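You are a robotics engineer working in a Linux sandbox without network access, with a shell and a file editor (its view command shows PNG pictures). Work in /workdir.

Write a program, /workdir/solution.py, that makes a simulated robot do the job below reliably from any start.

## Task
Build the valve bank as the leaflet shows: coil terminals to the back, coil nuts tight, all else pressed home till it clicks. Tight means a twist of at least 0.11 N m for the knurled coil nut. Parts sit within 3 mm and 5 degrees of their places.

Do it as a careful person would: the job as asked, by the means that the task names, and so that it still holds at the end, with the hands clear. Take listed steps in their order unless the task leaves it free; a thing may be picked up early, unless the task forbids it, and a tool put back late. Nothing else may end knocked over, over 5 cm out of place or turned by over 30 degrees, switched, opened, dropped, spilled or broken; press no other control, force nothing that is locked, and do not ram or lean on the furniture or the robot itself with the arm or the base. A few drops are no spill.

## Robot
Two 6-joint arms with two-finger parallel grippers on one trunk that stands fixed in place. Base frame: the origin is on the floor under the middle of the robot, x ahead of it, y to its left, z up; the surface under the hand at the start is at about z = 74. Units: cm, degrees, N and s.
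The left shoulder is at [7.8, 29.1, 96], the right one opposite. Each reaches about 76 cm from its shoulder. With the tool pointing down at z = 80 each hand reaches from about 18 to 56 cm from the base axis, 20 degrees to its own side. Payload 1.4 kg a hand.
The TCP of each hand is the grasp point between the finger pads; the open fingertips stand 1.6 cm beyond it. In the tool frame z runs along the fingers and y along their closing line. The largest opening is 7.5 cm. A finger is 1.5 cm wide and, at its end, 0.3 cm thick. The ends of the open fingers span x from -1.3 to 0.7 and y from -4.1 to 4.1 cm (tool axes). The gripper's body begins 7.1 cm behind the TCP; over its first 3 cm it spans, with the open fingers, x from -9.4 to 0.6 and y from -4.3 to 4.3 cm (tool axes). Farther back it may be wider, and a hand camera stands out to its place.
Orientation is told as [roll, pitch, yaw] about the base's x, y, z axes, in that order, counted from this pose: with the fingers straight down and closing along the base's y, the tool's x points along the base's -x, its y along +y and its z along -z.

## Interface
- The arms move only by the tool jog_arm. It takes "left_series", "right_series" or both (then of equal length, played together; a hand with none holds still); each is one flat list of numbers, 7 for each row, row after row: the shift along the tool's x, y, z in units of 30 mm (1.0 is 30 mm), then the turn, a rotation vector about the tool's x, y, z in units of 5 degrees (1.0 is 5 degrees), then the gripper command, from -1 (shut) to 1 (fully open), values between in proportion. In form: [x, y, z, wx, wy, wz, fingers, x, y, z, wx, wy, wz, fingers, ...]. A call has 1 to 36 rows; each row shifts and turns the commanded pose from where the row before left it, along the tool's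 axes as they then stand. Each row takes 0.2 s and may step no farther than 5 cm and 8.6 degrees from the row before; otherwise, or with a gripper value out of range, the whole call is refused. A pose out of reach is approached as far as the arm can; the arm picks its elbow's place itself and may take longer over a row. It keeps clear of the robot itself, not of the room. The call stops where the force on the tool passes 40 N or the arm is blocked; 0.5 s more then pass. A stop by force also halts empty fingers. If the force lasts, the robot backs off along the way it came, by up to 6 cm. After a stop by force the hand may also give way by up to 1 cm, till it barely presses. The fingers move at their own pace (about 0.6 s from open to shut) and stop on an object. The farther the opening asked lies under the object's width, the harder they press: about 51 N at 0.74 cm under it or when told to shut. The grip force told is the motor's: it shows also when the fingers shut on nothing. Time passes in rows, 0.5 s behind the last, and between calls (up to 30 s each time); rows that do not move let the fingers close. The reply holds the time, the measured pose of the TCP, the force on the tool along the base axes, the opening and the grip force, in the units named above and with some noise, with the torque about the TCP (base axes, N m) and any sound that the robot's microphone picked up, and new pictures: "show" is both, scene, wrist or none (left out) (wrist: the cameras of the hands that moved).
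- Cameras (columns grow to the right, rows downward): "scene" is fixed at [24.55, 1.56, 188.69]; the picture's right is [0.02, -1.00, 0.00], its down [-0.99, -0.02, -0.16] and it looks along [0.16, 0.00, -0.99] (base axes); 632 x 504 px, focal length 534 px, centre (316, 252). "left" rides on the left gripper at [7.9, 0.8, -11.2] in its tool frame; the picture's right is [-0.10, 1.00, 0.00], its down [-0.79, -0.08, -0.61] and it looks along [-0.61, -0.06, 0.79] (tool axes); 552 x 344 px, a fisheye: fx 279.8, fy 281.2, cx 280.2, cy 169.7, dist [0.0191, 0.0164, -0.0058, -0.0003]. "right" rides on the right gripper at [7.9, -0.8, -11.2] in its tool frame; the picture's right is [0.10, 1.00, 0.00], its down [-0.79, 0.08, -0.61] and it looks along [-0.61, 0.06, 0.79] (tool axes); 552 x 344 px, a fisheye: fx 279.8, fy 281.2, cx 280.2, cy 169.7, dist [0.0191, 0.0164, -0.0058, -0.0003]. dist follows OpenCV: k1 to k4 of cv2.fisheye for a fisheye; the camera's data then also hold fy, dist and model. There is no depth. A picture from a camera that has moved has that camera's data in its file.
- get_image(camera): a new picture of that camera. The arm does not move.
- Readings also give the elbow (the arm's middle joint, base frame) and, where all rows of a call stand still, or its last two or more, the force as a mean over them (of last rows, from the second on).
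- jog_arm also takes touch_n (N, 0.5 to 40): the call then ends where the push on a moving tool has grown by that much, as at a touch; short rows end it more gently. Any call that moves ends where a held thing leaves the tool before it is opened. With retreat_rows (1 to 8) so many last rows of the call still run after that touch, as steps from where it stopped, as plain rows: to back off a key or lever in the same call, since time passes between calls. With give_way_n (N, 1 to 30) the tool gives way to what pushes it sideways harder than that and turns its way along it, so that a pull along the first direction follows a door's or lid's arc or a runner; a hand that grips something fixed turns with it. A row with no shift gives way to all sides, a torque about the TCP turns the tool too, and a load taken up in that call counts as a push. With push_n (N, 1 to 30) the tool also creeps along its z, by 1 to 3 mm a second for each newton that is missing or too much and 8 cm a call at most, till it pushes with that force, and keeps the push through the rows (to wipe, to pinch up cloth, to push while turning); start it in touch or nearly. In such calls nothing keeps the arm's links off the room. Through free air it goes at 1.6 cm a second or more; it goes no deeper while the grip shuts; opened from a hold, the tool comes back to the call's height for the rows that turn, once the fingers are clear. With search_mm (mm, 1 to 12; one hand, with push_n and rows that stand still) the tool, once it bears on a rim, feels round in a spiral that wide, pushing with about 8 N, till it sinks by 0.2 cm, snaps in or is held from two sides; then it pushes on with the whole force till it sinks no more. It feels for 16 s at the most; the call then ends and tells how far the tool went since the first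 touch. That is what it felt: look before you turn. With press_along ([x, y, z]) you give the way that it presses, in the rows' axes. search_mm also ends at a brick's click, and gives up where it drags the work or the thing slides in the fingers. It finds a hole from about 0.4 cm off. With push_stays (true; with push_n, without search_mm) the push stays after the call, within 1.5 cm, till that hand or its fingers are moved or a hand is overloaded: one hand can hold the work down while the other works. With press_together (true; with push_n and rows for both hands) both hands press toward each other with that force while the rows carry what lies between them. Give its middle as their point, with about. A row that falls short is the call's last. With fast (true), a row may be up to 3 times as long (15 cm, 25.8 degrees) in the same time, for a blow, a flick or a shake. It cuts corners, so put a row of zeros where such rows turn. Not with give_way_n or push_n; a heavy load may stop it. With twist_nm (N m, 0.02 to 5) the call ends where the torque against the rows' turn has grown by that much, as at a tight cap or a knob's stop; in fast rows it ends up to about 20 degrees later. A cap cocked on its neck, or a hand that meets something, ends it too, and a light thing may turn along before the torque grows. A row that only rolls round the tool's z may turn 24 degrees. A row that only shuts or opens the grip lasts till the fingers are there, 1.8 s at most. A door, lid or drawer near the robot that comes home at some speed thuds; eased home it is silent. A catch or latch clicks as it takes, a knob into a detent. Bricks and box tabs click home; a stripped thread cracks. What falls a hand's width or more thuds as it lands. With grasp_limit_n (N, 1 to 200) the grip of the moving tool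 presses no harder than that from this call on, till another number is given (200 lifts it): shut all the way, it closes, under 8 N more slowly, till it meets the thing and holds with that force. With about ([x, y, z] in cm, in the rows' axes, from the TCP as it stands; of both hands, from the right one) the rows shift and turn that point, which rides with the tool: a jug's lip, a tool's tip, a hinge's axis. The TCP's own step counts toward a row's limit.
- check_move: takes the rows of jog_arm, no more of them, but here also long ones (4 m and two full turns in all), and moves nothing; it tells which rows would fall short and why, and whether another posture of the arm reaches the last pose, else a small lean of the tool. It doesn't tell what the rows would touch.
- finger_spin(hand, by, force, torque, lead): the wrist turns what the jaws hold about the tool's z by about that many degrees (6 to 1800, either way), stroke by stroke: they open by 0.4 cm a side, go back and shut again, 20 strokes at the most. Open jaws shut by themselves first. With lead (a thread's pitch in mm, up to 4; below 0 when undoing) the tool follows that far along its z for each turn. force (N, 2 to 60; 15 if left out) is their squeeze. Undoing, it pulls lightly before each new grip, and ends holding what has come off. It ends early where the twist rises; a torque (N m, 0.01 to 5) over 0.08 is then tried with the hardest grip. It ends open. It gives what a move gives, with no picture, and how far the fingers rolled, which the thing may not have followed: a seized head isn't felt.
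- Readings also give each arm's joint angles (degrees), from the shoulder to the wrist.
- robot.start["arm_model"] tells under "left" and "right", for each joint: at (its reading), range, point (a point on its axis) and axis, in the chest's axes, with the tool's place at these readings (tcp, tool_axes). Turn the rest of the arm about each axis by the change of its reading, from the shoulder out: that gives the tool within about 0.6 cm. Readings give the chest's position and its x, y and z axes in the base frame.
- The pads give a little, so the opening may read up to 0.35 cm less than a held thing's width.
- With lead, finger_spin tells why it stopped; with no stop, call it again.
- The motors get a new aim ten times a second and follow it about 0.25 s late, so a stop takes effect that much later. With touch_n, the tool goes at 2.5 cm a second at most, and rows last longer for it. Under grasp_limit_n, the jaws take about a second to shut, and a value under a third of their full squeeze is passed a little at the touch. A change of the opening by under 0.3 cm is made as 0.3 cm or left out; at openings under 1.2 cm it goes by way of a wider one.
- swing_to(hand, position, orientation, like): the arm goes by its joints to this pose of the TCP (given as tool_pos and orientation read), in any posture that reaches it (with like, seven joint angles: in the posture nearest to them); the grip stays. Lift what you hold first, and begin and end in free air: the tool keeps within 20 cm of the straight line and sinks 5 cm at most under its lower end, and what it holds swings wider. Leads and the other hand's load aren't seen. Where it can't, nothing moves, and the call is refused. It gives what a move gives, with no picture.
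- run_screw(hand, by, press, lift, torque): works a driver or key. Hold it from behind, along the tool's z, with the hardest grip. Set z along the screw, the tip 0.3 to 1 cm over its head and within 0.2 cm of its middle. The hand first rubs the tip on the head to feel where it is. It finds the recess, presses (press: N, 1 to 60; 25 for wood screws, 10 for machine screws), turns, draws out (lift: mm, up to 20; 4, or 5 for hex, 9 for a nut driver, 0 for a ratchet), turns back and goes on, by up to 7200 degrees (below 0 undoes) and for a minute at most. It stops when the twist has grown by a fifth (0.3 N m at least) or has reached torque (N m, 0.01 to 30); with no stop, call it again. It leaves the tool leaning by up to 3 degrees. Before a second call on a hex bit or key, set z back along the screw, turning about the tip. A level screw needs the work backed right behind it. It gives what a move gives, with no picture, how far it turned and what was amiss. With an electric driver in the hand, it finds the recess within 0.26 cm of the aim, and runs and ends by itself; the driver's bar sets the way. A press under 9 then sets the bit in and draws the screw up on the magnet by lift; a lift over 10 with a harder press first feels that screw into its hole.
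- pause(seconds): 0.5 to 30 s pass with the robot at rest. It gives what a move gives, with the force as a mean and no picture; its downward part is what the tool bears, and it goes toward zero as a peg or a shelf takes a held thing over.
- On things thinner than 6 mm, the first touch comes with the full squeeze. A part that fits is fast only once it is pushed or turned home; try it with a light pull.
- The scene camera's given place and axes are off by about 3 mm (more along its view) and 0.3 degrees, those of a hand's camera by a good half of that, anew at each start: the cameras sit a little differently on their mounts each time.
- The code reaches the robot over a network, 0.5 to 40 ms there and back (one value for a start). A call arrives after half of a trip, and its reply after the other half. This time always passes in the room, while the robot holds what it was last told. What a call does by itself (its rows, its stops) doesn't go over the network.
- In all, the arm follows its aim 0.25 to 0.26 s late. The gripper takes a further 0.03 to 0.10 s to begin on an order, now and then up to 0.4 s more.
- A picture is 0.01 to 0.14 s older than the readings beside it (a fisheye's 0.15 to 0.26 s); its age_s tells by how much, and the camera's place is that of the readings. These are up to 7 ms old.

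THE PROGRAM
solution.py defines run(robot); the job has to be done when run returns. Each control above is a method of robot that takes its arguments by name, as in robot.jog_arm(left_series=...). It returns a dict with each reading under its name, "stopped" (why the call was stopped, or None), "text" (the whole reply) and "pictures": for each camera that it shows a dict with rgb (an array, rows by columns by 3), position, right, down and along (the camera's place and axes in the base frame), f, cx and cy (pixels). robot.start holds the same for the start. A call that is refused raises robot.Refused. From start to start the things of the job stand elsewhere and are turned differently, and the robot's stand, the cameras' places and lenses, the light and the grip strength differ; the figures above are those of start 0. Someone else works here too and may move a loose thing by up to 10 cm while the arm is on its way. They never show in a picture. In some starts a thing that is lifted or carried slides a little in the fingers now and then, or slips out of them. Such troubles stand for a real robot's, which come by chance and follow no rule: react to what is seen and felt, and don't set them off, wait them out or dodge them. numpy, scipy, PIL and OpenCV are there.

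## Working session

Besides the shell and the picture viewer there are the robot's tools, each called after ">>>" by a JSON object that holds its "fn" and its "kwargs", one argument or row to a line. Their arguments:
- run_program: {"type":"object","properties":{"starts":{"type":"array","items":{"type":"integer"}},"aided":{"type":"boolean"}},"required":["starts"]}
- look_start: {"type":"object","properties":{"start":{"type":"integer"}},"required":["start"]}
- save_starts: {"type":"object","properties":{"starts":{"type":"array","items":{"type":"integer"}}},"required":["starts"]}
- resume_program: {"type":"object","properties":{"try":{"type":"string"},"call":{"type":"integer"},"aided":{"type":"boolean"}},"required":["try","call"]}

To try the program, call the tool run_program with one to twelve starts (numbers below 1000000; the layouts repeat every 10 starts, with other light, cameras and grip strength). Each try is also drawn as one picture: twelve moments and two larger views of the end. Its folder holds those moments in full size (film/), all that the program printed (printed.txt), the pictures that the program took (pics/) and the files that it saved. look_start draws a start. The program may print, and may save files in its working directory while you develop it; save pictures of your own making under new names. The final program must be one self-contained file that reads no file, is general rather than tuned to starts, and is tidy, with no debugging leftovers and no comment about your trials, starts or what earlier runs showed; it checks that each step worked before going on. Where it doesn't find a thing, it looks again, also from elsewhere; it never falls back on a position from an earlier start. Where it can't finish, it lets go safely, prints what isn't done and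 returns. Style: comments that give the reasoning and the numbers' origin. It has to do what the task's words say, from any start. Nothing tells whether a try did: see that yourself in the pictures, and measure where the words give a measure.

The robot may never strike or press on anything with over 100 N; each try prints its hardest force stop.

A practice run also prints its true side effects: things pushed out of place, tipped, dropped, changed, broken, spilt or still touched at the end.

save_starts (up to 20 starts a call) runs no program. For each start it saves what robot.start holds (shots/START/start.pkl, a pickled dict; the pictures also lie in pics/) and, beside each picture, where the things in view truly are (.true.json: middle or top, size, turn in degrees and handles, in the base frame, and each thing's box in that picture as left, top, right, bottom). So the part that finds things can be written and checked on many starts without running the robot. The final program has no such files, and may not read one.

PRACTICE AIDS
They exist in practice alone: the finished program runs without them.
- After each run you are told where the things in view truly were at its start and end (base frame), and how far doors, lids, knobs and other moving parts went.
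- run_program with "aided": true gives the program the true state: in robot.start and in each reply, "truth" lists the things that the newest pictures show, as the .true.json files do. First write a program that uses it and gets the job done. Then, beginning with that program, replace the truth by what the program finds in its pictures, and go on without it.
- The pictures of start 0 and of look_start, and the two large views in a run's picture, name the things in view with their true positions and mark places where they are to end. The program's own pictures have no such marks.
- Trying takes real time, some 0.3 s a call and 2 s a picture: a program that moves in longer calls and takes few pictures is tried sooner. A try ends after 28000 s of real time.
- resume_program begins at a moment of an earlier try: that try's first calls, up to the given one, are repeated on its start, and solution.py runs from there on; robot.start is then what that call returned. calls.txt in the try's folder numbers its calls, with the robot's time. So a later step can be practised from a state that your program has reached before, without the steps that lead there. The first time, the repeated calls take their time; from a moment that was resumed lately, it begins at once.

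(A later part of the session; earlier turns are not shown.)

>>> {"fn": "run_program", "kwargs": {
  "starts": [13,16,23,28,34,35,48,49],
  "aided": true
}}

```text
start 13: the program ran to its end; ended at 116 s after 45 calls; force stops 0; side effects: none; picture: runs/033_start13/film.png
truly, at the start (base frame, cm): plug-on coil middle [43.8, 31.4, 75.3], turned -115.0 degrees; plug-on coil middle [48.0, 38.1, 75.3], turned -102.0 degrees; plug-on coil middle [62.0, 27.4, 75.3], turned -85.0 degrees; plug-on coil middle [58.2, 9.8, 75.3], turned -110.0 degrees; blue bank valve middle [46.3, 25.1, 77.0], turned -60.0 degrees; green bank valve middle [61.3, 51.4, 75.1], turned -179.0 degrees; yellow bank valve middle [33.3, -9.5, 75.1], turned 46.0 degrees; orange bank valve middle [30.5, 33.4, 75.1], turned -114.0 degrees; knurled coil nut middle [63.2, -10.5, 74.6], turned 164.0 degrees; knurled coil nut middle [36.0, -22.0, 74.6], turned 32.0 degrees; knurled coil nut middle [69.1, -34.2, 74.6], turned -28.0 degrees; knurled coil nut middle [46.8, -36.1, 74.6], turned 163.0 degrees; blanking plate middle [55.0, 36.1, 74.9], turned 151.0 degrees; port stopper middle [65.2, -19.1, 74.6], turned -42.0 degrees; port stopper middle [35.8, -36.3, 74.6], turned 145.0 degrees; push-in gauge middle [50.4, -49.3, 76.1], turned 176.0 degrees
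truly, at the end (base frame, cm): plug-on coil middle [43.8, 31.4, 75.3], turned -115.0 degrees; plug-on coil middle [48.0, 38.1, 75.3], turned -102.0 degrees; plug-on coil middle [62.0, 27.4, 75.3], turned -85.0 degrees; plug-on coil middle [58.2, 9.8, 75.3], turned -110.0 degrees; blue bank valve middle [46.3, 25.1, 77.0], turned -60.0 degrees; green bank valve middle [61.3, 51.4, 75.1], turned -179.0 degrees; yellow bank valve middle [33.3, -9.5, 75.1], turned 46.0 degrees; orange bank valve middle [30.5, 33.4, 75.1], turned -114.0 degrees; knurled coil nut middle [63.2, -10.5, 74.6], turned 164.0 degrees; knurled coil nut middle [36.0, -22.0, 74.6], turned 32.0 degrees; knurled coil nut middle [69.1, -34.2, 74.6], turned -28.0 degrees; knurled coil nut middle [46.8, -36.1, 74.6], turned 163.0 degrees; blanking plate middle [55.0, 36.1, 74.9], turned 151.0 degrees; port stopper middle [65.2, -19.1, 74.6], turned -42.0 degrees; port stopper middle [35.8, -36.3, 74.6], turned 145.0 degrees; push-in gauge middle [50.4, -49.3, 76.1], turned 176.0 degrees
Not done: blue valve, green valve, yellow valve, orange valve, plate, coil on the blue valve, coil on the green valve, coil on the yellow valve, coil on the orange valve, nut on the blue valve, nut on the green valve, nut on the yellow valve, nut on the orange valve, stopper in the yellow valve, stopper in the orange valve, back silencer, front silencer, gauge, nipple

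start 16: the program ran to its end; ended at 97 s after 36 calls; force stops 0; side effects: none; picture: runs/033_start16/film.png
truly, at the start (base frame, cm): plug-on coil middle [66.1, 22.6, 75.3], turned -87.0 degrees; plug-on coil middle [56.2, 22.9, 75.3], turned -110.0 degrees; plug-on coil middle [48.6, 7.2, 75.3], turned -111.0 degrees; plug-on coil middle [65.2, 6.1, 75.3], turned -61.0 degrees; blue bank valve middle [37.5, 2.0, 77.0], turned -106.0 degrees; green bank valve middle [40.9, 28.0, 75.1], turned 80.0 degrees; yellow bank valve middle [63.0, -3.9, 75.1], turned -66.0 degrees; orange bank valve middle [42.5, 16.3, 77.0], turned -117.0 degrees; knurled coil nut middle [37.8, -14.8, 74.6], turned -75.0 degrees; knurled coil nut middle [34.0, -48.8, 74.6], turned 84.0 degrees; knurled coil nut middle [37.4, -24.3, 74.6], turned -151.0 degrees; knurled coil nut middle [37.6, -29.6, 74.6], turned -17.0 degrees; blanking plate middle [60.0, 29.8, 74.9], turned 124.0 degrees; port stopper middle [63.2, -54.8, 74.6], turned 101.0 degrees; port stopper middle [39.6, -40.9, 74.6], turned -64.0 degrees; push-in gauge middle [34.0, -41.9, 76.1], turned -158.0 degrees
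truly, at the end (base frame, cm): plug-on coil middle [66.1, 22.6, 75.3], turned -87.0 degrees; plug-on coil middle [56.2, 22.9, 75.3], turned -110.0 degrees; plug-on coil middle [48.6, 7.2, 75.3], turned -111.0 degrees; plug-on coil middle [65.2, 6.1, 75.3], turned -61.0 degrees; blue bank valve middle [37.5, 2.0, 77.0], turned -106.0 degrees; green bank valve middle [40.9, 28.0, 75.1], turned 80.0 degrees; yellow bank valve middle [63.0, -3.9, 75.1], turned -66.0 degrees; orange bank valve middle [42.5, 16.3, 77.0], turned -117.0 degrees; knurled coil nut middle [37.8, -14.8, 74.6], turned -75.0 degrees; knurled coil nut middle [34.0, -48.8, 74.6], turned 84.0 degrees; knurled coil nut middle [37.4, -24.3, 74.6], turned -151.0 degrees; knurled coil nut middle [37.6, -29.6, 74.6], turned -17.0 degrees; blanking plate middle [60.0, 29.8, 74.9], turned 124.0 degrees; port stopper middle [63.2, -54.8, 74.6], turned 101.0 degrees; port stopper middle [39.6, -40.9, 74.6], turned -64.0 degrees; push-in gauge middle [34.0, -41.9, 76.1], turned -158.0 degrees
Not done: blue valve, green valve, yellow valve, orange valve, plate, coil on the blue valve, coil on the green valve, coil on the yellow valve, coil on the orange valve, nut on the blue valve, nut on the green valve, nut on the yellow valve, nut on the orange valve, stopper in the yellow valve, stopper in the orange valve, back silencer, front silencer, gauge, nipple

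start 23: the program ran to its end; ended at 473 s after 183 calls; force stops 0; side effects: none; picture: runs/033_start23/film.png
truly, at the start (base frame, cm): plug-on coil middle [43.8, 31.4, 75.3], turned -115.0 degrees; plug-on coil middle [48.0, 38.1, 75.3], turned -102.0 degrees; plug-on coil middle [62.0, 27.4, 75.3], turned -85.0 degrees; plug-on coil middle [58.2, 9.8, 75.3], turned -110.0 degrees; blue bank valve middle [46.3, 25.1, 77.0], turned -60.0 degrees; green bank valve middle [61.3, 51.4, 75.1], turned -179.0 degrees; yellow bank valve middle [33.3, -9.5, 75.1], turned 46.0 degrees; orange bank valve middle [30.5, 33.4, 75.1], turned -114.0 degrees; knurled coil nut middle [63.2, -10.5, 74.6], turned 164.0 degrees; knurled coil nut middle [36.0, -22.0, 74.6], turned 32.0 degrees; knurled coil nut middle [69.1, -34.2, 74.6], turned -28.0 degrees; knurled coil nut middle [46.8, -36.1, 74.6], turned 163.0 degrees; blanking plate middle [55.0, 36.1, 74.9], turned 151.0 degrees; port stopper middle [65.2, -19.1, 74.6], turned -42.0 degrees; port stopper middle [35.8, -36.3, 74.6], turned 145.0 degrees; push-in gauge middle [50.4, -49.3, 76.1], turned 176.0 degrees
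truly, at the end (base frame, cm): plug-on coil middle [43.8, 31.4, 75.3], turned -115.0 degrees; plug-on coil middle [48.0, 38.1, 75.3], turned -102.0 degrees; plug-on coil middle [62.0, 27.4, 75.3], turned -85.0 degrees; plug-on coil middle [58.2, 9.8, 75.3], turned -110.0 degrees; blue bank valve middle [46.3, 25.1, 77.0], turned -60.0 degrees; green bank valve middle [61.3, 51.4, 75.1], turned -179.0 degrees; yellow bank valve middle [33.3, -9.5, 75.1], turned 46.0 degrees; orange bank valve middle [30.5, 33.4, 75.1], turned -114.0 degrees; knurled coil nut middle [63.2, -10.5, 74.6], turned 164.0 degrees; knurled coil nut middle [36.0, -22.0, 74.6], turned 32.0 degrees; knurled coil nut middle [69.1, -34.2, 74.6], turned -28.0 degrees; knurled coil nut middle [46.8, -36.1, 74.6], turned 163.0 degrees; blanking plate middle [55.0, 36.1, 74.9], turned 151.0 degrees; port stopper middle [65.2, -19.1, 74.6], turned -42.0 degrees; port stopper middle [35.8, -36.3, 74.6], turned 145.0 degrees; push-in gauge middle [50.4, -49.3, 76.1], turned 176.0 degrees
Not done: blue valve, green valve, yellow valve, orange valve, plate, coil on the blue valve, coil on the green valve, coil on the yellow valve, coil on the orange valve, nut on the blue valve, nut on the green valve, nut on the yellow valve, nut on the orange valve, stopper in the yellow valve, stopper in the orange valve, back silencer, front silencer, gauge, nipple

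start 28: the program ran to its end; ended at 473 s after 175 calls; force stops 0; side effects: none; picture: runs/033_start28/film.png
truly, at the start (base frame, cm): plug-on coil middle [44.2, 21.0, 75.3], turned 136.0 degrees; plug-on coil middle [49.8, 13.5, 75.3], turned 78.0 degrees; plug-on coil middle [61.6, 12.0, 75.3], turned -91.0 degrees; plug-on coil middle [57.8, 7.3, 75.3], turned -83.0 degrees; blue bank valve middle [64.1, 21.0, 75.1], turned -26.0 degrees; green bank valve middle [45.8, 34.8, 75.1], turned 166.0 degrees; yellow bank valve middle [30.7, -6.7, 75.1], turned -76.0 degrees; orange bank valve middle [29.0, 29.4, 75.1], turned -15.0 degrees; knurled coil nut middle [39.0, -17.9, 74.6], turned 80.0 degrees; knurled coil nut middle [39.6, -64.1, 74.6], turned 138.0 degrees; knurled coil nut middle [40.0, -28.2, 74.6], turned -110.0 degrees; knurled coil nut middle [70.7, -55.9, 74.6], turned -69.0 degrees; blanking plate middle [68.9, 7.2, 74.9], turned 176.0 degrees; port stopper middle [55.1, -63.4, 74.6], turned -9.0 degrees; port stopper middle [63.6, -55.7, 74.6], turned -21.0 degrees; push-in gauge middle [58.3, -33.3, 76.1], turned 57.0 degrees
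truly, at the end (base frame, cm): plug-on coil middle [44.2, 21.0, 75.3], turned 136.0 degrees; plug-on coil middle [49.8, 13.5, 75.3], turned 78.0 degrees; plug-on coil middle [61.6, 12.0, 75.3], turned -91.0 degrees; plug-on coil middle [57.8, 7.3, 75.3], turned -83.0 degrees; blue bank valve middle [64.1, 21.0, 75.1], turned -26.0 degrees; green bank valve middle [45.8, 34.8, 75.1], turned 166.0 degrees; yellow bank valve middle [30.7, -6.7, 75.1], turned -76.0 degrees; orange bank valve middle [29.0, 29.4, 75.1], turned -15.0 degrees; knurled coil nut middle [39.0, -17.9, 74.6], turned 80.0 degrees; knurled coil nut middle [39.6, -64.1, 74.6], turned 138.0 degrees; knurled coil nut middle [40.0, -28.2, 74.6], turned -110.0 degrees; knurled coil nut middle [70.7, -55.9, 74.6], turned -69.0 degrees; blanking plate middle [68.9, 7.2, 74.9], turned 176.0 degrees; port stopper middle [55.1, -63.4, 74.6], turned -9.0 degrees; port stopper middle [63.6, -55.7, 74.6], turned -21.0 degrees; push-in gauge middle [58.3, -33.3, 76.1], turned 57.0 degrees
Not done: blue valve, green valve, yellow valve, orange valve, plate, coil on the blue valve, coil on the green valve, coil on the yellow valve, coil on the orange valve, nut on the blue valve, nut on the green valve, nut on the yellow valve, nut on the orange valve, stopper in the yellow valve, stopper in the orange valve, back silencer, front silencer, gauge, nipple

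start 34: the program ran to its end; ended at 864 s after 344 calls; force stops 0; side effects: none; picture: runs/033_start34/film.png
truly, at the start (base frame, cm): plug-on coil middle [45.2, 43.1, 75.3], turned 35.0 degrees; plug-on coil middle [66.7, 24.1, 75.3], turned -80.0 degrees; plug-on coil middle [54.3, 24.9, 75.3], turned -68.0 degrees; plug-on coil middle [51.1, 18.0, 75.3], turned -108.0 degrees; blue bank valve middle [45.4, 24.6, 77.0], turned -105.0 degrees; green bank valve middle [33.8, 33.7, 75.1], turned 0.0 degrees; yellow bank valve middle [32.7, 11.6, 75.1], turned -121.0 degrees; orange bank valve middle [66.5, 39.1, 75.1], turned 45.0 degrees; knurled coil nut middle [69.8, -45.7, 74.6], turned -45.0 degrees; knurled coil nut middle [40.4, -34.6, 74.6], turned -14.0 degrees; knurled coil nut middle [62.8, -34.0, 74.6], turned -153.0 degrees; knurled coil nut middle [39.2, -16.8, 74.6], turned 49.0 degrees; blanking plate middle [62.1, 12.9, 74.9], turned -71.0 degrees; port stopper middle [67.7, -34.6, 74.6], turned 73.0 degrees; port stopper middle [60.8, -52.8, 74.6], turned 131.0 degrees; push-in gauge middle [45.8, -56.0, 76.1], turned -168.0 degrees
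truly, at the end (base frame, cm): plug-on coil middle [45.2, 43.1, 75.3], turned 35.0 degrees; plug-on coil middle [66.7, 24.1, 75.3], turned -80.0 degrees; plug-on coil middle [54.3, 24.9, 75.3], turned -68.0 degrees; plug-on coil middle [51.1, 18.0, 75.3], turned -108.0 degrees; blue bank valve middle [45.4, 24.6, 77.0], turned -105.0 degrees; green bank valve middle [33.8, 33.7, 75.1], turned 0.0 degrees; yellow bank valve middle [32.7, 11.6, 75.1], turned -121.0 degrees; orange bank valve middle [66.5, 39.1, 75.1], turned 45.0 degrees; knurled coil nut middle [69.8, -45.7, 74.6], turned -45.0 degrees; knurled coil nut middle [40.4, -34.6, 74.6], turned -14.0 degrees; knurled coil nut middle [62.8, -34.0, 74.6], turned -153.0 degrees; knurled coil nut middle [39.2, -16.8, 74.6], turned 49.0 degrees; blanking plate middle [62.1, 12.9, 74.9], turned -71.0 degrees; port stopper middle [67.7, -34.6, 74.6], turned 73.0 degrees; port stopper middle [60.8, -52.8, 74.6], turned 131.0 degrees; push-in gauge middle [45.8, -56.0, 76.1], turned -168.0 degrees
Not done: blue valve, green valve, yellow valve, orange valve, plate, coil on the blue valve, coil on the green valve, coil on the yellow valve, coil on the orange valve, nut on the blue valve, nut on the green valve, nut on the yellow valve, nut on the orange valve, stopper in the yellow valve, stopper in the orange valve, back silencer, front silencer, gauge, nipple

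start 35: the program ran to its end; ended at 131 s after 53 calls; force stops 0; side effects: none; picture: runs/033_start35/film.png
truly, at the start (base frame, cm): plug-on coil middle [59.7, 35.2, 75.3], turned -8.0 degrees; plug-on coil middle [60.3, 22.8, 75.3], turned -76.0 degrees; plug-on coil middle [44.0, 27.7, 75.3], turned -81.0 degrees; plug-on coil middle [51.0, 22.1, 75.3], turned -53.0 degrees; blue bank valve middle [36.8, 23.5, 77.0], turned -90.0 degrees; green bank valve middle [57.7, 45.1, 75.1], turned 46.0 degrees; yellow bank valve middle [36.3, -1.6, 75.1], turned -20.0 degrees; orange bank valve middle [33.7, 35.1, 75.1], turned -2.0 degrees; knurled coil nut middle [63.2, -40.7, 74.6], turned -123.0 degrees; knurled coil nut middle [63.3, -35.7, 74.6], turned 58.0 degrees; knurled coil nut middle [57.0, -28.5, 74.6], turned -67.0 degrees; knurled coil nut middle [34.4, -30.7, 74.6], turned 175.0 degrees; blanking plate middle [33.0, 12.1, 74.9], turned 57.0 degrees; port stopper middle [57.2, -16.7, 74.6], turned -93.0 degrees; port stopper middle [37.3, -20.3, 74.6], turned -71.0 degrees; push-in gauge middle [59.4, 0.4, 76.1], turned -179.0 degrees
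truly, at the end (base frame, cm): plug-on coil middle [59.7, 35.2, 75.3], turned -8.0 degrees; plug-on coil middle [60.3, 22.8, 75.3], turned -76.0 degrees; plug-on coil middle [44.0, 27.7, 75.3], turned -81.0 degrees; plug-on coil middle [51.0, 22.1, 75.3], turned -53.0 degrees; blue bank valve middle [36.8, 23.5, 77.0], turned -90.0 degrees; green bank valve middle [57.7, 45.1, 75.1], turned 46.0 degrees; yellow bank valve middle [36.3, -1.6, 75.1], turned -20.0 degrees; orange bank valve middle [33.7, 35.1, 75.1], turned -2.0 degrees; knurled coil nut middle [63.2, -40.7, 74.6], turned -123.0 degrees; knurled coil nut middle [63.3, -35.7, 74.6], turned 58.0 degrees; knurled coil nut middle [57.0, -28.5, 74.6], turned -67.0 degrees; knurled coil nut middle [34.4, -30.7, 74.6], turned 175.0 degrees; blanking plate middle [33.0, 12.1, 74.9], turned 57.0 degrees; port stopper middle [57.2, -16.7, 74.6], turned -93.0 degrees; port stopper middle [37.3, -20.3, 74.6], turned -71.0 degrees; push-in gauge middle [59.4, 0.4, 76.1], turned -179.0 degrees
Not done: blue valve, green valve, yellow valve, orange valve, plate, coil on the blue valve, coil on the green valve, coil on the yellow valve, coil on the orange valve, nut on the blue valve, nut on the green valve, nut on the yellow valve, nut on the orange valve, stopper in the yellow valve, stopper in the orange valve, back silencer, front silencer, gauge, nipple

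start 48: the program ran to its end; ended at 523 s after 213 calls; force stops 0; side effects: none; picture: runs/033_start48/film.png
truly, at the start (base frame, cm): plug-on coil middle [44.2, 21.0, 75.3], turned 136.0 degrees; plug-on coil middle [49.8, 13.5, 75.3], turned 78.0 degrees; plug-on coil middle [61.6, 12.0, 75.3], turned -91.0 degrees; plug-on coil middle [57.8, 7.3, 75.3], turned -83.0 degrees; blue bank valve middle [64.1, 21.0, 75.1], turned -26.0 degrees; green bank valve middle [45.8, 34.8, 75.1], turned 166.0 degrees; yellow bank valve middle [30.7, -6.7, 75.1], turned -76.0 degrees; orange bank valve middle [29.0, 29.4, 75.1], turned -15.0 degrees; knurled coil nut middle [39.0, -17.9, 74.6], turned 80.0 degrees; knurled coil nut middle [39.6, -64.1, 74.6], turned 138.0 degrees; knurled coil nut middle [40.0, -28.2, 74.6], turned -110.0 degrees; knurled coil nut middle [70.7, -55.9, 74.6], turned -69.0 degrees; blanking plate middle [68.9, 7.2, 74.9], turned 176.0 degrees; port stopper middle [55.1, -63.4, 74.6], turned -9.0 degrees; port stopper middle [63.6, -55.7, 74.6], turned -21.0 degrees; push-in gauge middle [58.3, -33.3, 76.1], turned 57.0 degrees
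truly, at the end (base frame, cm): plug-on coil middle [44.2, 21.0, 75.3], turned 136.0 degrees; plug-on coil middle [49.8, 13.5, 75.3], turned 78.0 degrees; plug-on coil middle [61.6, 12.0, 75.3], turned -91.0 degrees; plug-on coil middle [57.8, 7.3, 75.3], turned -83.0 degrees; blue bank valve middle [64.1, 21.0, 75.1], turned -26.0 degrees; green bank valve middle [45.8, 34.8, 75.1], turned 166.0 degrees; yellow bank valve middle [30.7, -6.7, 75.1], turned -76.0 degrees; orange bank valve middle [29.0, 29.4, 75.1], turned -15.0 degrees; knurled coil nut middle [39.0, -17.9, 74.6], turned 80.0 degrees; knurled coil nut middle [39.6, -64.1, 74.6], turned 138.0 degrees; knurled coil nut middle [40.0, -28.2, 74.6], turned -110.0 degrees; knurled coil nut middle [70.7, -55.9, 74.6], turned -69.0 degrees; blanking plate middle [68.9, 7.2, 74.9], turned 176.0 degrees; port stopper middle [55.1, -63.4, 74.6], turned -9.0 degrees; port stopper middle [63.6, -55.7, 74.6], turned -21.0 degrees; push-in gauge middle [58.3, -33.3, 76.1], turned 57.0 degrees
Not done: blue valve, green valve, yellow valve, orange valve, plate, coil on the blue valve, coil on the green valve, coil on the yellow valve, coil on the orange valve, nut on the blue valve, nut on the green valve, nut on the yellow valve, nut on the orange valve, stopper in the yellow valve, stopper in the orange valve, back silencer, front silencer, gauge, nipple

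start 49: the program ran to its end; ended at 267 s after 117 calls; force stops 0; side effects: none; picture: runs/033_start49/film.png
truly, at the start (base frame, cm): plug-on coil middle [40.9, 25.9, 75.3], turned 143.0 degrees; plug-on coil middle [43.4, 14.5, 75.3], turned -87.0 degrees; plug-on coil middle [56.1, 10.0, 75.3], turned -106.0 degrees; plug-on coil middle [59.0, 1.3, 75.3], turned 114.0 degrees; blue bank valve middle [47.5, 9.2, 77.0], turned -91.0 degrees; green bank valve middle [49.0, 25.7, 75.1], turned -93.0 degrees; yellow bank valve middle [62.1, -18.6, 75.1], turned 51.0 degrees; orange bank valve middle [31.9, 27.9, 75.1], turned 35.0 degrees; knurled coil nut middle [34.3, -32.6, 74.6], turned -53.0 degrees; knurled coil nut middle [61.1, -27.7, 74.6], turned 146.0 degrees; knurled coil nut middle [41.9, -49.9, 74.6], turned -129.0 degrees; knurled coil nut middle [47.6, -69.4, 74.6], turned 30.0 degrees; blanking plate middle [71.7, 26.4, 74.9], turned -10.0 degrees; port stopper middle [63.0, -35.5, 74.6], turned -116.0 degrees; port stopper middle [41.1, -28.3, 74.6], turned 53.0 degrees; push-in gauge middle [36.5, -58.0, 76.1], turned -126.0 degrees
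truly, at the end (base frame, cm): plug-on coil middle [40.9, 25.9, 75.3], turned 143.0 degrees; plug-on coil middle [43.4, 14.5, 75.3], turned -87.0 degrees; plug-on coil middle [56.1, 10.0, 75.3], turned -106.0 degrees; plug-on coil middle [59.0, 1.3, 75.3], turned 114.0 degrees; blue bank valve middle [47.5, 9.2, 77.0], turned -91.0 degrees; green bank valve middle [49.0, 25.7, 75.1], turned -93.0 degrees; yellow bank valve middle [62.1, -18.6, 75.1], turned 51.0 degrees; orange bank valve middle [31.9, 27.9, 75.1], turned 35.0 degrees; knurled coil nut middle [34.3, -32.6, 74.6], turned -53.0 degrees; knurled coil nut middle [61.1, -27.7, 74.6], turned 146.0 degrees; knurled coil nut middle [41.9, -49.9, 74.6], turned -129.0 degrees; knurled coil nut middle [47.6, -69.4, 74.6], turned 30.0 degrees; blanking plate middle [71.7, 26.4, 74.9], turned -10.0 degrees; port stopper middle [63.0, -35.5, 74.6], turned -116.0 degrees; port stopper middle [41.1, -28.3, 74.6], turned 53.0 degrees; push-in gauge middle [36.5, -58.0, 76.1], turned -126.0 degrees
Not done: blue valve, green valve, yellow valve, orange valve, plate, coil on the blue valve, coil on the green valve, coil on the yellow valve, coil on the orange valve, nut on the blue valve, nut on the green valve, nut on the yellow valve, nut on the orange valve, stopper in the yellow valve, stopper in the orange valve, back silencer, front silencer, gauge, nipple
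```

```bash
cd /workdir; cat dev/rec.py; for s in 13 16 23 28 34 35 48 49; do echo "--- $s"; grep -v "^Not done" runs/033_start$s/printed.txt | cut -c1-1100; done
```

```text
import pickle, time, os, sys
np.set_printoptions(precision=2,suppress=True,linewidth=200)
REC=[]; LAGS=[]
TAG=['']
LOGF=[None]
def log(*a):
    if LOGF[0] is None: LOGF[0]=open('log.txt','w',buffering=1)
    print(*[round(float(x),2) if isinstance(x,(float,np.floating)) else x for x in a],file=LOGF[0])
def say(*a,quiet=True):
    log(*a)
    if not quiet: print(*[round(float(x),2) if isinstance(x,(float,np.floating)) else x for x in a])
def small(p): return {**p,'rgb':cv2.imencode('.jpg',p['rgb'],[1,97,cv2.IMWRITE_JPEG_SAMPLING_FACTOR,cv2.IMWRITE_JPEG_SAMPLING_FACTOR_444])[1].tobytes()}
def dump():
    pickle.dump([{**r,'fits':[dict(pixels=f.edges.pixels.astype('f4'),matched=f.matched.astype('f2'),share=f.share) for f in r.get('fits',[]) if hasattr(f,'edges')]} for r in REC],open('rec.pkl','wb'))
    pickle.dump(LAGS,open('lags.pkl','wb'))
def extra(reply):
    return [l for l in reply['text'].split('\n') if not l.startswith(('time','left_','right_','chest','left j','right j','stops so far'))]
def truths(reply,near,r=2.5):
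    T=reply.get('truth'); T=T['things'] if isinstance(T,dict) else T
    return [(x['name'],x['centre'],x['yaw'],x['tilt']) for x in T or [] if norm(np.array(x['centre'])-near)<r]
T0=time.time()


def SKIP(step): return time.time()-T0>4500
--- 13
--- 16
--- 23
--- 28
--- 34
--- 35
--- 48
--- 49
```

```bash
cd /workdir; cat src/f_room.py; cat src/c_see.py
```

```text
# ---------------------------------------------------------------- the bench
CELL, CORNER, CELLS = 0.2, np.array([-10.0, -110.0]), (550, 1000)      # the height map's grid


def cells(points):
    index = np.clip((points[..., :2] - CORNER) / CELL + 0.5, 0, np.array(CELLS) - 1).astype(int)
    return index[..., 0], index[..., 1]


def height_map(things):
    """The top of the bench and of these things, cell by cell."""
    out = np.full(CELLS, TABLE, np.float32)
    for thing in things:
        rim = cells(carry(thing.pose, thing.kind.solid.points))
        i, j = np.mgrid[rim[0].min():rim[0].max() + 1, rim[1].min():rim[1].max() + 1].reshape(2, -1)
        eyes = np.column_stack([CORNER[0] + i * CELL, CORNER[1] + j * CELL, np.full(len(i), 150.0)])
        drop = thing.kind.solid.cast(carry(inverse(thing.pose), eyes), np.tile(-thing.pose[2, :3], (len(i), 1)))[0]
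        out[i, j] = np.maximum(out[i, j], 150 - drop)
    return out


def widened(heights, margin):
    size = 2 * int(round(margin / CELL)) + 1
    return cv2.dilate(heights, cv2.getStructuringElement(cv2.MORPH_ELLIPSE, (size, size)))


class Thing:
    """Something on the bench, with its best known pose."""

    def __init__(self, kind, place, faint=False):
        self.kind, self.pose, self.faint = kind, place, faint
        self.vague = kind is STOPPER            # whether a close look has yet to show where its stem points

    @property
    def middle(self):
        return carry(self.pose, self.kind.solid.middle)


def shapes(things):
    return [(thing.kind.solid, thing.pose) for thing in things]


class Bench:
    """What lies where. The manifold, as the scene camera first shows it, fixes the frame for both arms."""

    def __init__(self, picture, arms):
        # The bench is 80 by 120 cm, with the manifold near its middle and square to it.
        finder = Finder(picture, arms, lambda p: (np.abs(p[..., 0] - 54) < 36) & (np.abs(p[..., 1] + 8) < 50))
        _, match, place = finder.search(MANIFOLD, (50, -8), 20, yaws=np.arange(-15, 16, 3))
        for _ in range(2):
            fit = Fit(picture, [(MANIFOLD.solid, place)], arms, place[:3, 3], spread(1, 1, 0.01, 0.01, 0.01, 3), reach=8)
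            place = fit.motion @ place
        if match < 1 or fit.share < 0.5:
            raise Snag("the manifold is not in sight")
        self.manifold = Thing(MANIFOLD, place)
        self.fixed, self.built, self.loose = [self.manifold], [], []
        self.finder, self.floor = finder, height_map(self.fixed)
        self.mirages = []           # parts that a close look did not bear out
        self.failed = []            # tool poses at which a grip or a drag went wrong

    def covers(self, points):
        """Whether points lie over the bench, short of the 83 cm that no fingertip gets beyond."""
        return (18 < points[..., 0]) & (points[..., 0] < 83) & (np.abs(points[..., 1] - self.manifold.pose[1, 3]) < 59)

    def things(self, *but):
        return [thing for thing in self.fixed + self.built + self.loose if thing not in but]

    def at_hand(self, kind):
        return [thing for thing in self.loose if thing.kind is kind]

    def is_new(self, thing, chances=1):
        """Whether no such part is known here, nor has been looked for in vain so often."""
        known, missed = [sum(t.kind is thing.kind and norm(t.middle - thing.middle) < 1.7 for t in things)
                         for things in (self.things(), self.mirages)]
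        return not known and missed < chances

    def shunned(self, tools):
        """A price for tool poses like those that went wrong before."""
        return sum(4.0 * (norm(tools[:, :3, 3] - tool[:3, 3]) < 3) * (norm(turn_of(inverse(tool) @ tools)) < 25) for tool in self.failed)

    def free_spots(self, thing, count):
        """Well spread spots near the robot, and well inside the bench, where a part can be set down with the most room."""
        free = ndimage.distance_transform_edt(height_map(self.things(thing)) < TABLE + 0.1) * CELL - thing.kind.solid.radius
        across = np.arange(-45, 46.0) + self.manifold.pose[1, 3]
        spots = np.stack(np.meshgrid(np.arange(28, 45.0), across, [TABLE]), axis=-1).reshape(-1, 3)
        room, out = free[cells(spots)], []
        merit = np.where(room > 0.8, np.minimum(room, 5) - np.abs(spots - [36, 0, 0]) @ [0.05, 0.03, 0], -np.inf)
        while len(out) < count and merit.max() > -np.inf:
            out.append(spots[merit.argmax()])
            merit[norm(spots - out[-1]) < 7] = -np.inf
        return np.array(out)

    def search(self, finder, kind, spot, reach, rests=None):
        """As Finder.search, on the bench and on whatever else near the spot could bear a part."""
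        found = []
        for level in np.unique(self.floor[cells(lattice(spot, 1.5, 1.5))].round(1)) if kind is not RACK else [TABLE]:
            score, match, place = finder.search(kind, spot, reach, rests, level=level)
            borne = kind is RACK or abs(self.floor[cells(carry(place, kind.solid.middle))] - level) < 0.2
            found.append((score * (1 if borne else 0.6), match, place))
        return max(found, key=lambda f: f[0])

    def find(self, finder, kind, count, centre, reach, least):
        """Adds up to so many things of a kind that a picture shows within reach of a spot, with the least match."""
        spots = finder.seeds(kind, kind.paint, centre, reach)[:5 * count + 2]
        found = [self.search(finder, kind, spot, 1 + kind.solid.radius / 3) for spot in spots]
        for _, match, place in sorted(found, key=lambda f: -f[0]):
            thing = Thing(kind, place, faint=match < 2)
            # The bank's shaded channels and glints mimic parts with a match of up to 1.5.
            if count and match > (least if kind is RACK or self.floor[cells(thing.middle)] == TABLE else 1.7) and self.is_new(thing):
                log('   found',kind.name,thing.middle,round(match,2),kind.rest_of(place)) #DEBUG
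                slack = spread(0.3, 0.3, 0.01, 0.01, 0.01, 4)
                thing.pose = Fit(finder.picture, shapes([thing]), finder.known, thing.middle, slack, 4, 1.5).motion @ place
                (self.fixed if kind is RACK else self.loose).append(thing)
                count -= 1

    def survey(self, picture, arms, wanted):
        """Finds the leaflet, the rack and the wanted kinds anew: clear and big ones first, so that they explain their pixels."""
        centre, before = self.manifold.pose[:3, 3] + [4, 0, 0], self.loose
        self.finder = finder = Finder(picture, shapes([self.manifold] + self.built) + arms, self.covers)
        leaflet = finder.search(LEAFLET, centre + [24, 0, 0], 16, yaws=np.arange(-12, 13, 3))[2]
        self.fixed, self.loose = [self.manifold, Thing(LEAFLET, leaflet), Thing(PLATFORM, np.eye(4))], []
        finder.known = shapes(self.things()) + arms
        self.find(finder, RACK, 1, centre, 60, 0.35)
        self.floor = height_map([t for t in self.fixed + self.built if t.kind in (MANIFOLD, RACK, PLATE, *VALVES)])
        for least, kind in itertools.product((1.25, 0.35), sorted(dict.fromkeys(wanted), key=lambda k: -k.bulk * (k is not NUT_KIND))):
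            # Rather than a faint match, take a part that was seen here before and has not been missed since.
            for thing in before if least < 1 else []:
                if thing.kind is kind and len(self.at_hand(kind)) < wanted.count(kind) and self.is_new(thing):
                    log('   found',kind.name,thing.middle,'kept',kind.rest_of(thing.pose)) #DEBUG
                    self.loose.append(thing)
            finder.known = shapes(self.things()) + arms
            if len(self.at_hand(kind)) < wanted.count(kind):
                self.find(finder, kind, wanted.count(kind) - len(self.at_hand(kind)), centre, 60, least)
        finder.known = shapes(self.things()) + arms

    def suspects(self, kind):
        """Spots where the last survey shows something like a part: a list for the open bench, and one for the rest."""
        paint = "steel" if kind is NUT_KIND else kind.paint             # a nut on its edge shows no hole
        spots = self.finder.seeds(kind, paint, self.manifold.pose[:3, 3] + [4, 0, 0], 60)
        taken = widened(height_map(self.things()), 0.8) > TABLE
        return [[spot for spot in spots if taken[cells(spot)] == near][:6] for near in (False, True)]

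# ---------------------------------------------------------------- pictures

class Picture:
    """A picture and its camera (pinhole or fisheye)."""

    def __init__(self, data, camera=None):
        self.rgb = data["rgb"]
        axes = Rotation.from_matrix(np.column_stack([data["right"], data["down"], data["along"]]))
        self.pose = pose(axes.as_matrix(), data["position"]) if camera is None else camera
        self.focal = np.array([data["f"], data.get("fy", data["f"])])
        self.centre = np.array([data["cx"], data["cy"]]) - 0.5
        self.bend = np.array(data["dist"]) if data.get("model") == "fisheye" else None
        self.blurred = {}

    def stretch(self, angle):
        return 1 + angle ** 2 * np.polyval(self.bend[::-1], angle ** 2)

    def pixels(self, points):
        """Pixels of points in the camera's frame."""
        if self.bend is None:
            return points[..., :2] / points[..., 2:] * self.focal + self.centre
        angle = np.arctan2(norm(points[..., :2]), points[..., 2])[..., None]
        return unit(points[..., :2]) * angle * self.stretch(angle) * self.focal + self.centre

    def project(self, points):
        return self.pixels(carry(inverse(self.pose), points))

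    def rays(self, pixels):
        """Directions of pixels in the camera's frame."""
        flat = (np.asarray(pixels, float) - self.centre) / self.focal
        if self.bend is None:
            return unit(np.concatenate([flat, np.ones_like(flat[..., :1])], axis=-1))
        angle = radius = norm(flat)[..., None]
        for _ in range(4):
            angle = radius / self.stretch(angle)
        return np.concatenate([unit(flat) * np.sin(angle), np.cos(angle)], axis=-1)

    def on_level(self, pixels, z):
        way = self.rays(pixels) @ self.pose[:3, :3].T
        return self.pose[:3, 3] + way * (z - self.pose[2, 3]) / way[..., 2:]

    def smooth(self, sigma):
        if sigma not in self.blurred:
            self.blurred[sigma] = cv2.GaussianBlur(self.rgb.astype(np.float32), (0, 0), sigma)
        return self.blurred[sigma]


def sample(image, pixels):
    """Interpolated values of an image at an array of pixels."""
    flat = pixels.reshape(-1, 2).astype(np.float32)
    grid = np.resize(flat, (len(flat) // 512 + 1, 512, 2))
    out = cv2.remap(image, grid[..., 0], grid[..., 1], cv2.INTER_LINEAR, borderMode=cv2.BORDER_REPLICATE)
    return out.reshape((-1,) + image.shape[2:])[:len(flat)].reshape(pixels.shape[:-1] + image.shape[2:])



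class Edges:
    """The visible edges of some things in a picture: points, pixels, normals and expected changes of colour."""

    def __init__(self, picture, things, others, spacing):
        eye, points, ways = picture.pose[:3, 3], [], []
        for solid, place in things:
            local = carry(inverse(place), eye)
            p, w = solid.outline(local, spacing * norm(solid.points - local).min() / picture.focal[0])
            points.append(carry(place, p))
            ways.append(w @ place[:3, :3].T)
        points, ways, scene = np.vstack(points), np.vstack(ways), things + others
        pixels = picture.project(points)
        keep = ((pixels > 4) & (pixels < np.array(picture.rgb.shape[1::-1]) - 5)).all(axis=1)
        keep[keep] = trace(scene, eye, unit(points[keep] - eye))[0] > norm(points[keep] - eye) - 0.06
        points, pixels = points[keep], pixels[keep]
        normals = unit((picture.project(points + 0.01 * ways[keep]) - pixels)[:, ::-1] * [-1, 1])
        (far_a, a, face_a), (far_b, b, face_b), (_, before, _), (_, beyond, _) = [
            trace(scene, eye, picture.rays(pixels + k * normals) @ picture.pose[:3, :3].T) for k in (-1.3, 1.3, -4, 4)]
        change = COLOUR[b] - COLOUR[a]
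        # Steel mirrors its surroundings and may look lighter or darker than what lies beside it.
        sure = (norm(change) > 0.45) & (((a != PAINT["steel"]) & (b != PAINT["steel"])) | (norm(change) > 1.7))
        crease = (face_a != face_b) | (np.abs(np.minimum(far_a, 999) - np.minimum(far_b, 999)) > 0.5)
        # An edge right beside something nearer, or a faint one beside a bold one, would be taken for that.
        keep = np.abs(np.minimum(far_a, far_b) - norm(points - eye)) < 0.7
        keep &= sure | (((a != b) | crease) & (before == a) & (beyond == b))
        self.points, self.pixels, self.normals = points[keep], pixels[keep], normals[keep]
        self.sure, self.change = sure[keep], unit(change[keep])

    def response(self, steps):
        """How well colour steps (edges by places by RGB) match what each edge should show."""
        return np.where(self.sure[:, None], np.einsum("esc,ec->es", steps, self.change), 0.7 * norm(steps))

    def measure(self, picture, reach):
        """Pixels along each normal to the best matching edge within reach, and its strength from 0 to 1."""
        along = np.arange(-reach - 1, reach + 1.01, 0.5)
        lines = self.pixels[:, None] + along[:, None] * self.normals[:, None]
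        aside = (self.normals[:, ::-1] * [-1, 1])[:, None]
        values = sum(sample(picture.smooth(0.6), lines + k * aside) for k in (-1, 0, 1)) / 3
        r = self.response((values[:, 4:] - values[:, :-4]) / (values.mean(axis=1, keepdims=True) + 25))
        peaks = (r[:, 1:-1] >= r[:, :-2]) & (r[:, 1:-1] > r[:, 2:])
        merit = peaks * np.sqrt(np.maximum(r[:, 1:-1], 0)) * np.exp(-0.75 * (along[3:-3] / reach) ** 2)
        best, edge = merit.argmax(axis=1) + 1, np.arange(len(r))
        before, top, after = r[edge, best - 1], r[edge, best], r[edge, best + 1]
        offsets = along[best + 2] + 0.25 * (before - after) / np.minimum(before - 2 * top + after, -1e-6)
        strength = np.clip((top - 0.04) / 0.25, 0, 1) * (merit.max(axis=1) > 0)
        return np.where(strength > 0, offsets, 0), strength

    def vote(self, picture, reach):
        """As measure, but for the shift and turn of the whole outline that matches best."""
        logs = np.log(picture.smooth(1.5) + 25)
        slopes = [cv2.Sobel(logs, -1, 1, 0) / 8, cv2.Sobel(logs, -1, 0, 1) / 8]
        grid = np.arange(-reach, reach + 0.1, 2.0)
        shifts = np.stack(np.meshgrid(grid, grid), axis=-1).reshape(-1, 2)
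        swirl = (self.pixels - self.pixels.mean(axis=0))[:, ::-1] * [-1, 1]
        best, turns = (-np.inf, None), int(0.07 * norm(swirl).mean() * min(1, reach / 30) / 3)
        for k in range(-turns, turns + 1):
            moves = shifts + (swirl * 3 * k / norm(swirl).mean())[:, None]
            steps = sum(sample(slopes[a], self.pixels[:, None] + moves) * self.normals[:, a, None, None] for a in (0, 1))
            votes = np.clip(self.response(steps), -0.1, 0.12) * np.where(self.sure, 1, 0.5)[:, None]
            score = votes.mean(axis=0) * (1 - 0.15 * (norm(shifts) / reach) ** 2)
            if score.max() > best[0]:
                best = score.max(), moves[:, score.argmax()]
        return (best[1] * self.normals).sum(axis=1), np.ones(len(self.pixels))


def spread(*sigmas, axes=np.eye(3)):
    """Covariance of a pose that is known to so many cm and degrees along the given axes."""
    frame = np.kron(np.eye(2), axes[:3, :3])
    return frame @ np.diag(np.square(sigmas)) @ frame.T


class Fit:
    """Moves a rigid group of things about a centre until its edges match a picture.

    doubt is the covariance of that motion; reach is how many pixels off the first guess may be.
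    Gives the motion, the weight of what was seen, and the share of the edges that matched.
    """

    def __init__(self, picture, things, others, centre, doubt, reach=10, spacing=4, guess=(0, 0, 0)):
        def motion(s):
            return moved(shift(centre), s) @ shift(-centre)

        step, prior, fine = np.r_[guess, 0.0, 0, 0], np.linalg.inv(doubt), [4, 2.5, 2]
        self.motion, self.weight, self.share, self.count = motion(step), np.zeros((6, 6)), 0.0, 0
        for stage, width in enumerate(([reach, 7] if reach > 20 else [reach] if reach > 4 else []) + fine):
            voting = stage == 0 and reach > 4
            edges = Edges(picture, [(s, self.motion @ p) for s, p in things], others, spacing * (1 + voting * reach / 30))
            if len(edges.points) < 10:
                return
            offsets, strength = (edges.vote if voting else edges.measure)(picture, width)
            points, goal = carry(inverse(self.motion), edges.points), edges.pixels + offsets[:, None] * edges.normals
            for k in range(5):
                misses = np.array([((picture.project(carry(motion(step + d), points)) - goal) * edges.normals).sum(axis=1)
                                   for d in np.vstack([np.zeros(6), 1e-3 * np.eye(6)])])
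                miss, slope = misses[0], (misses[1:] - misses[0]).T / 1e-3
                # Neighbouring points err alike, so each counts as if it were good to 1.5 px only.
                trust = strength / 2.25 / (1 + (miss / (99 if voting else max(0.6, width / 2 * 0.7 ** k))) ** 2) ** 2
                self.weight = slope.T @ (slope * trust[:, None])
                damping = np.diag([4, 4, 4, 1, 1, 1.0]) * voting
                step = step - np.linalg.solve(self.weight + prior + damping, slope.T @ (trust * miss) + prior @ step)
            self.motion = motion(step)
        self.step, self.share, self.count = step, np.mean(strength * (np.abs(miss) < 1)), len(miss)
        self.edges, self.matched = edges, strength * (np.abs(miss) < 1) #DEBUG


def lattice(centre, half, pitch):
    """Level grid of points, rows along x, reaching at least half cm each way."""
    steps = np.arange(-int(half / pitch), int(half / pitch) + 1) * pitch
    return np.stack(np.meshgrid(steps, steps, [0.0], indexing="ij"), axis=-1)[:, :, 0] + centre


def tone(logs):
    """Brightness, and two colour differences that shade hardly changes."""
    return logs.mean(axis=-1), np.stack([logs[..., 0] - logs[..., 1], logs[..., 2] - logs[..., 1]], axis=-1)


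class Finder:
    """Finds things that rest on the bench by the colours that a picture shows against the known ones."""

    def __init__(self, picture, known, bench):
        self.picture, self.known, self.bench, self.eye = picture, known, bench, picture.pose[:3, 3]
        # The bare bench serves as the grey card for this picture's exposure and colour cast.
        spots = picture.on_level(lattice([picture.centre[0], picture.centre[1], 0], 310, 10)[..., :2], TABLE).reshape(-1, 3)
        spots = spots[self.in_view(spots) & bench(spots)]
        spots = spots[np.isinf(trace(known, self.eye, unit(spots - self.eye))[0])]
        seen = sample(picture.smooth(1.0), picture.project(spots)) if len(spots) > 20 else [PAINTS["bench"][:3]]
        self.gain = np.float32(PAINTS["bench"][:3] / np.median(seen, axis=0))

    def in_view(self, points):
        pixels = self.picture.project(points)
        return ((pixels > 1) & (pixels < np.array(self.picture.rgb.shape[1::-1]) - 2)).all(axis=-1)

    def evidence(self, points, top, kind):
        """Log odds, for each paint, that a point shows it on a kind of thing rather than what is known to lie there."""
        seen = sample(self.picture.smooth(0.5), self.picture.project(points))
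        light, hue = tone(np.log(seen * self.gain + 25))
        hue *= np.clip((235 - seen.min(axis=-1, keepdims=True)) / 20, 0, 1)          # burnt-out pixels have no hue
        likely = []
        for (*_, gloss), mean_light, mean_hue in zip(PAINTS.values(), *tone(COLOUR)):
            # Shade and sheen wash a colour out, but hardly shift it sideways.
            way, grain = unit(mean_hue + 1e-4), 0.01 + 2.5 / np.exp(mean_light)
            along, across = np.hypot(grain, 0.26 * norm(mean_hue)), np.hypot(grain, 0.08 * norm(mean_hue))
            off = hue - mean_hue * np.clip(1 - 1.4 * (light - mean_light), 0.5, 1.05)[..., None]
            far = ((light - mean_light) / gloss) ** 2 + (off @ way / along) ** 2 + (off @ (way[::-1] * [1, -1]) / across) ** 2
            likely.append((1 + far / 6) ** -4.5 / (gloss * along * across) + 2.0)
        likely, rays = np.array(likely, np.float32), unit(points - self.eye)
        far, paint, _ = [a.reshape(light.shape) for a in trace(self.known, self.eye, rays.reshape(-1, 3))]
        # What is known may be a little off its place, or in shade.
        near = ndimage.maximum_filter(paint == np.arange(len(PAINTS))[:, None, None], (1, 3, 3))
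        likely[0] = behind = np.maximum((likely * near).max(axis=0), 0.1 * likely.max(axis=0) * np.isfinite(far))
        odds = np.clip(np.log(likely / (0.9 * behind + 0.1 * likely[1:].mean(axis=0))), -3, 4)
        # A nut hardly differs from the bench but for its hole, which is darker than all of the ring round it.
        pitch = norm(points[0, 1] - points[0, 0])
        ring = np.abs(norm(lattice(0, 0.7 + pitch, pitch)) - 0.68) < pitch / 2
        dip = np.clip(ndimage.minimum_filter(light, footprint=ring) - light - 0.05, 0, 0.5)
        odds[PAINT["hole"]] += 30 * dip * ~near[[PAINT["hole"], PAINT["black"], PAINT["grey"]]].any(axis=0)
        if kind is NUT_KIND:
            # On its edge it mirrors the bench's own colour, but is patchy where the bench is smooth.
            even = cv2.medianBlur(np.uint8(np.clip(100 * light - 320, 0, 255)), 2 * int(2 / pitch) + 1) / 100 + 3.2
            patchy = ndimage.gaussian_filter(np.abs(light - even) * (odds[PAINT["steel"]] > -2), 0.15 / pitch)
            bare = ~ndimage.maximum_filter(np.isfinite(far), 2 * int(0.6 / pitch) + 1)
            odds[PAINT["steel"]] += 25 * np.clip(patchy - 0.025, 0, 0.1) * bare
        hidden = np.isfinite(far) & (self.eye[2] + np.minimum(far, 999) * rays[..., 2] > top) | near[PAINT["paper"]]
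        foot = self.eye + rays * ((TABLE - self.eye[2]) / rays[..., 2:])
        return odds * (self.in_view(points) & ~hidden & self.bench(foot))

    def search(self, kind, around, reach, rests=None, yaws=None, level=TABLE):
        """The best pose within reach of a spot, with its score (log odds times cm²) and that score per cm²."""
        solid, best = kind.solid, (-np.inf, 0.0, None)
        pitch = min(solid.radius ** 0.7 / 7.5, 0.5)
        for k in range(len(kind.rests)) if rests is None else rests:
            rest = kind.rests[k]
            height = carry(rest, solid.points)[:, 2].max()
            centre = np.array([around[0], around[1], level + height / 2])
            tries = np.arange(0, 360, 7.5 if solid.radius > 2.5 else 15) if yaws is None else yaws
            poses = shift(around[0], around[1], level) @ spin(EZ, np.array(tries[:1] if kind.round and abs(rest[2, 2]) > 0.99 else tries, float)) @ rest
            tips = carry(poses, solid.points[::7]) - self.eye
            half = min(np.abs(self.eye + tips * (centre[2] - self.eye[2]) / tips[..., 2:] - centre).max() + 3 * pitch, 3 * solid.radius)
            rays = unit(lattice(centre, half, pitch) - self.eye)
            size, back = len(rays), inverse(poses)
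            far, paints, _ = solid.cast(np.repeat(carry(back, self.eye[None])[:, 0], size ** 2, axis=0),
                                        (rays.reshape(-1, 3) @ poses[:, :3, :3]).reshape(-1, 3))
            inside, paints = np.isfinite(far).reshape(-1, size, size), paints.reshape(-1, size, size)
            paints = np.where(inside, paints, np.where(ndimage.maximum_filter(inside, (1, 5, 5)), 0, -1))
            used = np.unique(paints[paints >= 0])
            odds = self.evidence(lattice(centre, half + reach, pitch), level + 0.8 * height, kind)[used]
            shape, count = (fft.next_fast_len(odds.shape[1]),) * 2, odds.shape[1] - size + 1
            masks = (paints[:, None] == used[:, None, None]).astype(np.float32)
            # Small features (a hole, a label, a tube) tell the most, so they count more than their area.
            masks *= np.where(used > 0, np.clip(inside.sum() / masks.sum(axis=(0, 2, 3)) / 3, 1, 2.5), 1)[:, None, None]
            scores = fft.irfft2((fft.rfft2(odds.astype(np.float32), shape) * fft.rfft2(masks, shape).conj()).sum(axis=1), shape)
            # An uncommon way of lying has to match clearly better than a common one.
            scores = scores[:, :count, :count] * pitch ** 2 * (1 if k < kind.usual else 0.7)
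            yaw, i, j = np.unravel_index(scores.argmax(), scores.shape)
            if scores.max() > best[0]:
                offset = (np.array([i, j]) - (count - 1) / 2) * pitch
                best = scores.max(), scores.max() / max(inside[yaw].sum() * pitch ** 2, 1), shift(*offset, 0) @ poses[yaw]
        return best

    def two_faced(self, kind, place):
        """Whether a lying part looks the same either way round from here.

        A nut always does; a stopper does if seen along its axis, when its stem hides behind the cap or mirrors it.
        """
        end_on = abs(place[:3, 2] @ unit(self.eye - place[:3, 3])) > 0.65
        return abs(place[2, 2]) < 0.1 and (kind is NUT_KIND or kind is STOPPER and end_on)

    def identify(self, thing, reach, level, least=0.2):
        """The pose of a part near where it was (or None), and the share of its outline that shows there.

        Colours tell where it is, but the outline which way up it lies.
        """
        kind = thing.kind
        found = [self.search(kind, thing.middle, reach, [k], level=level) for k in range(len(kind.rests))]
        best, top = (-1.0, None, 0.0), max(score for score, _, _ in found)
        for score, match, place in sorted(found, key=lambda f: -f[0]):
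            if match > least and score > 0.5 * top:
                if self.two_faced(kind, place) and place[:3, 2] @ thing.pose[:3, 2] < 0:
                    place = place @ OVER[kind]
                slack = spread(0.3, 0.3, 0.4, 1, 1, 8)
                fit = Fit(self.picture, [(kind.solid, place)], self.known, carry(place, kind.solid.middle), slack, 7, 2.5)
                as_before = kind.rest_of(place) == kind.rest_of(thing.pose)
                merit = fit.share * fit.count / (fit.count + 20) + 0.4 * score / top + 0.07 * as_before
                log('      rest',kind.rest_of(place),score,match,fit.share,fit.count) #DEBUG
                best = (merit, place, fit.share) if merit > best[0] else best
        return best[1:]

    def seeds(self, kind, paint, centre, reach):
        """The spots of about a kind's size that are richest in a paint, best first."""
        points = lattice([centre[0], centre[1], TABLE + 1.2], reach, 0.3)
        odds = np.maximum(self.evidence(points, TABLE + 9, kind)[PAINT[paint]], 0)
        # Taking off the wider surroundings keeps patches of glare from ranking high.
        rich = np.subtract(*[ndimage.gaussian_filter(odds, kind.solid.radius * k) for k in (1.2, 4)])
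        peaks = np.argwhere((rich == ndimage.maximum_filter(rich, 5)) & (rich > 0.05))
        return [points[i, j] for i, j in sorted(peaks, key=lambda p: -rich[tuple(p)])]
```

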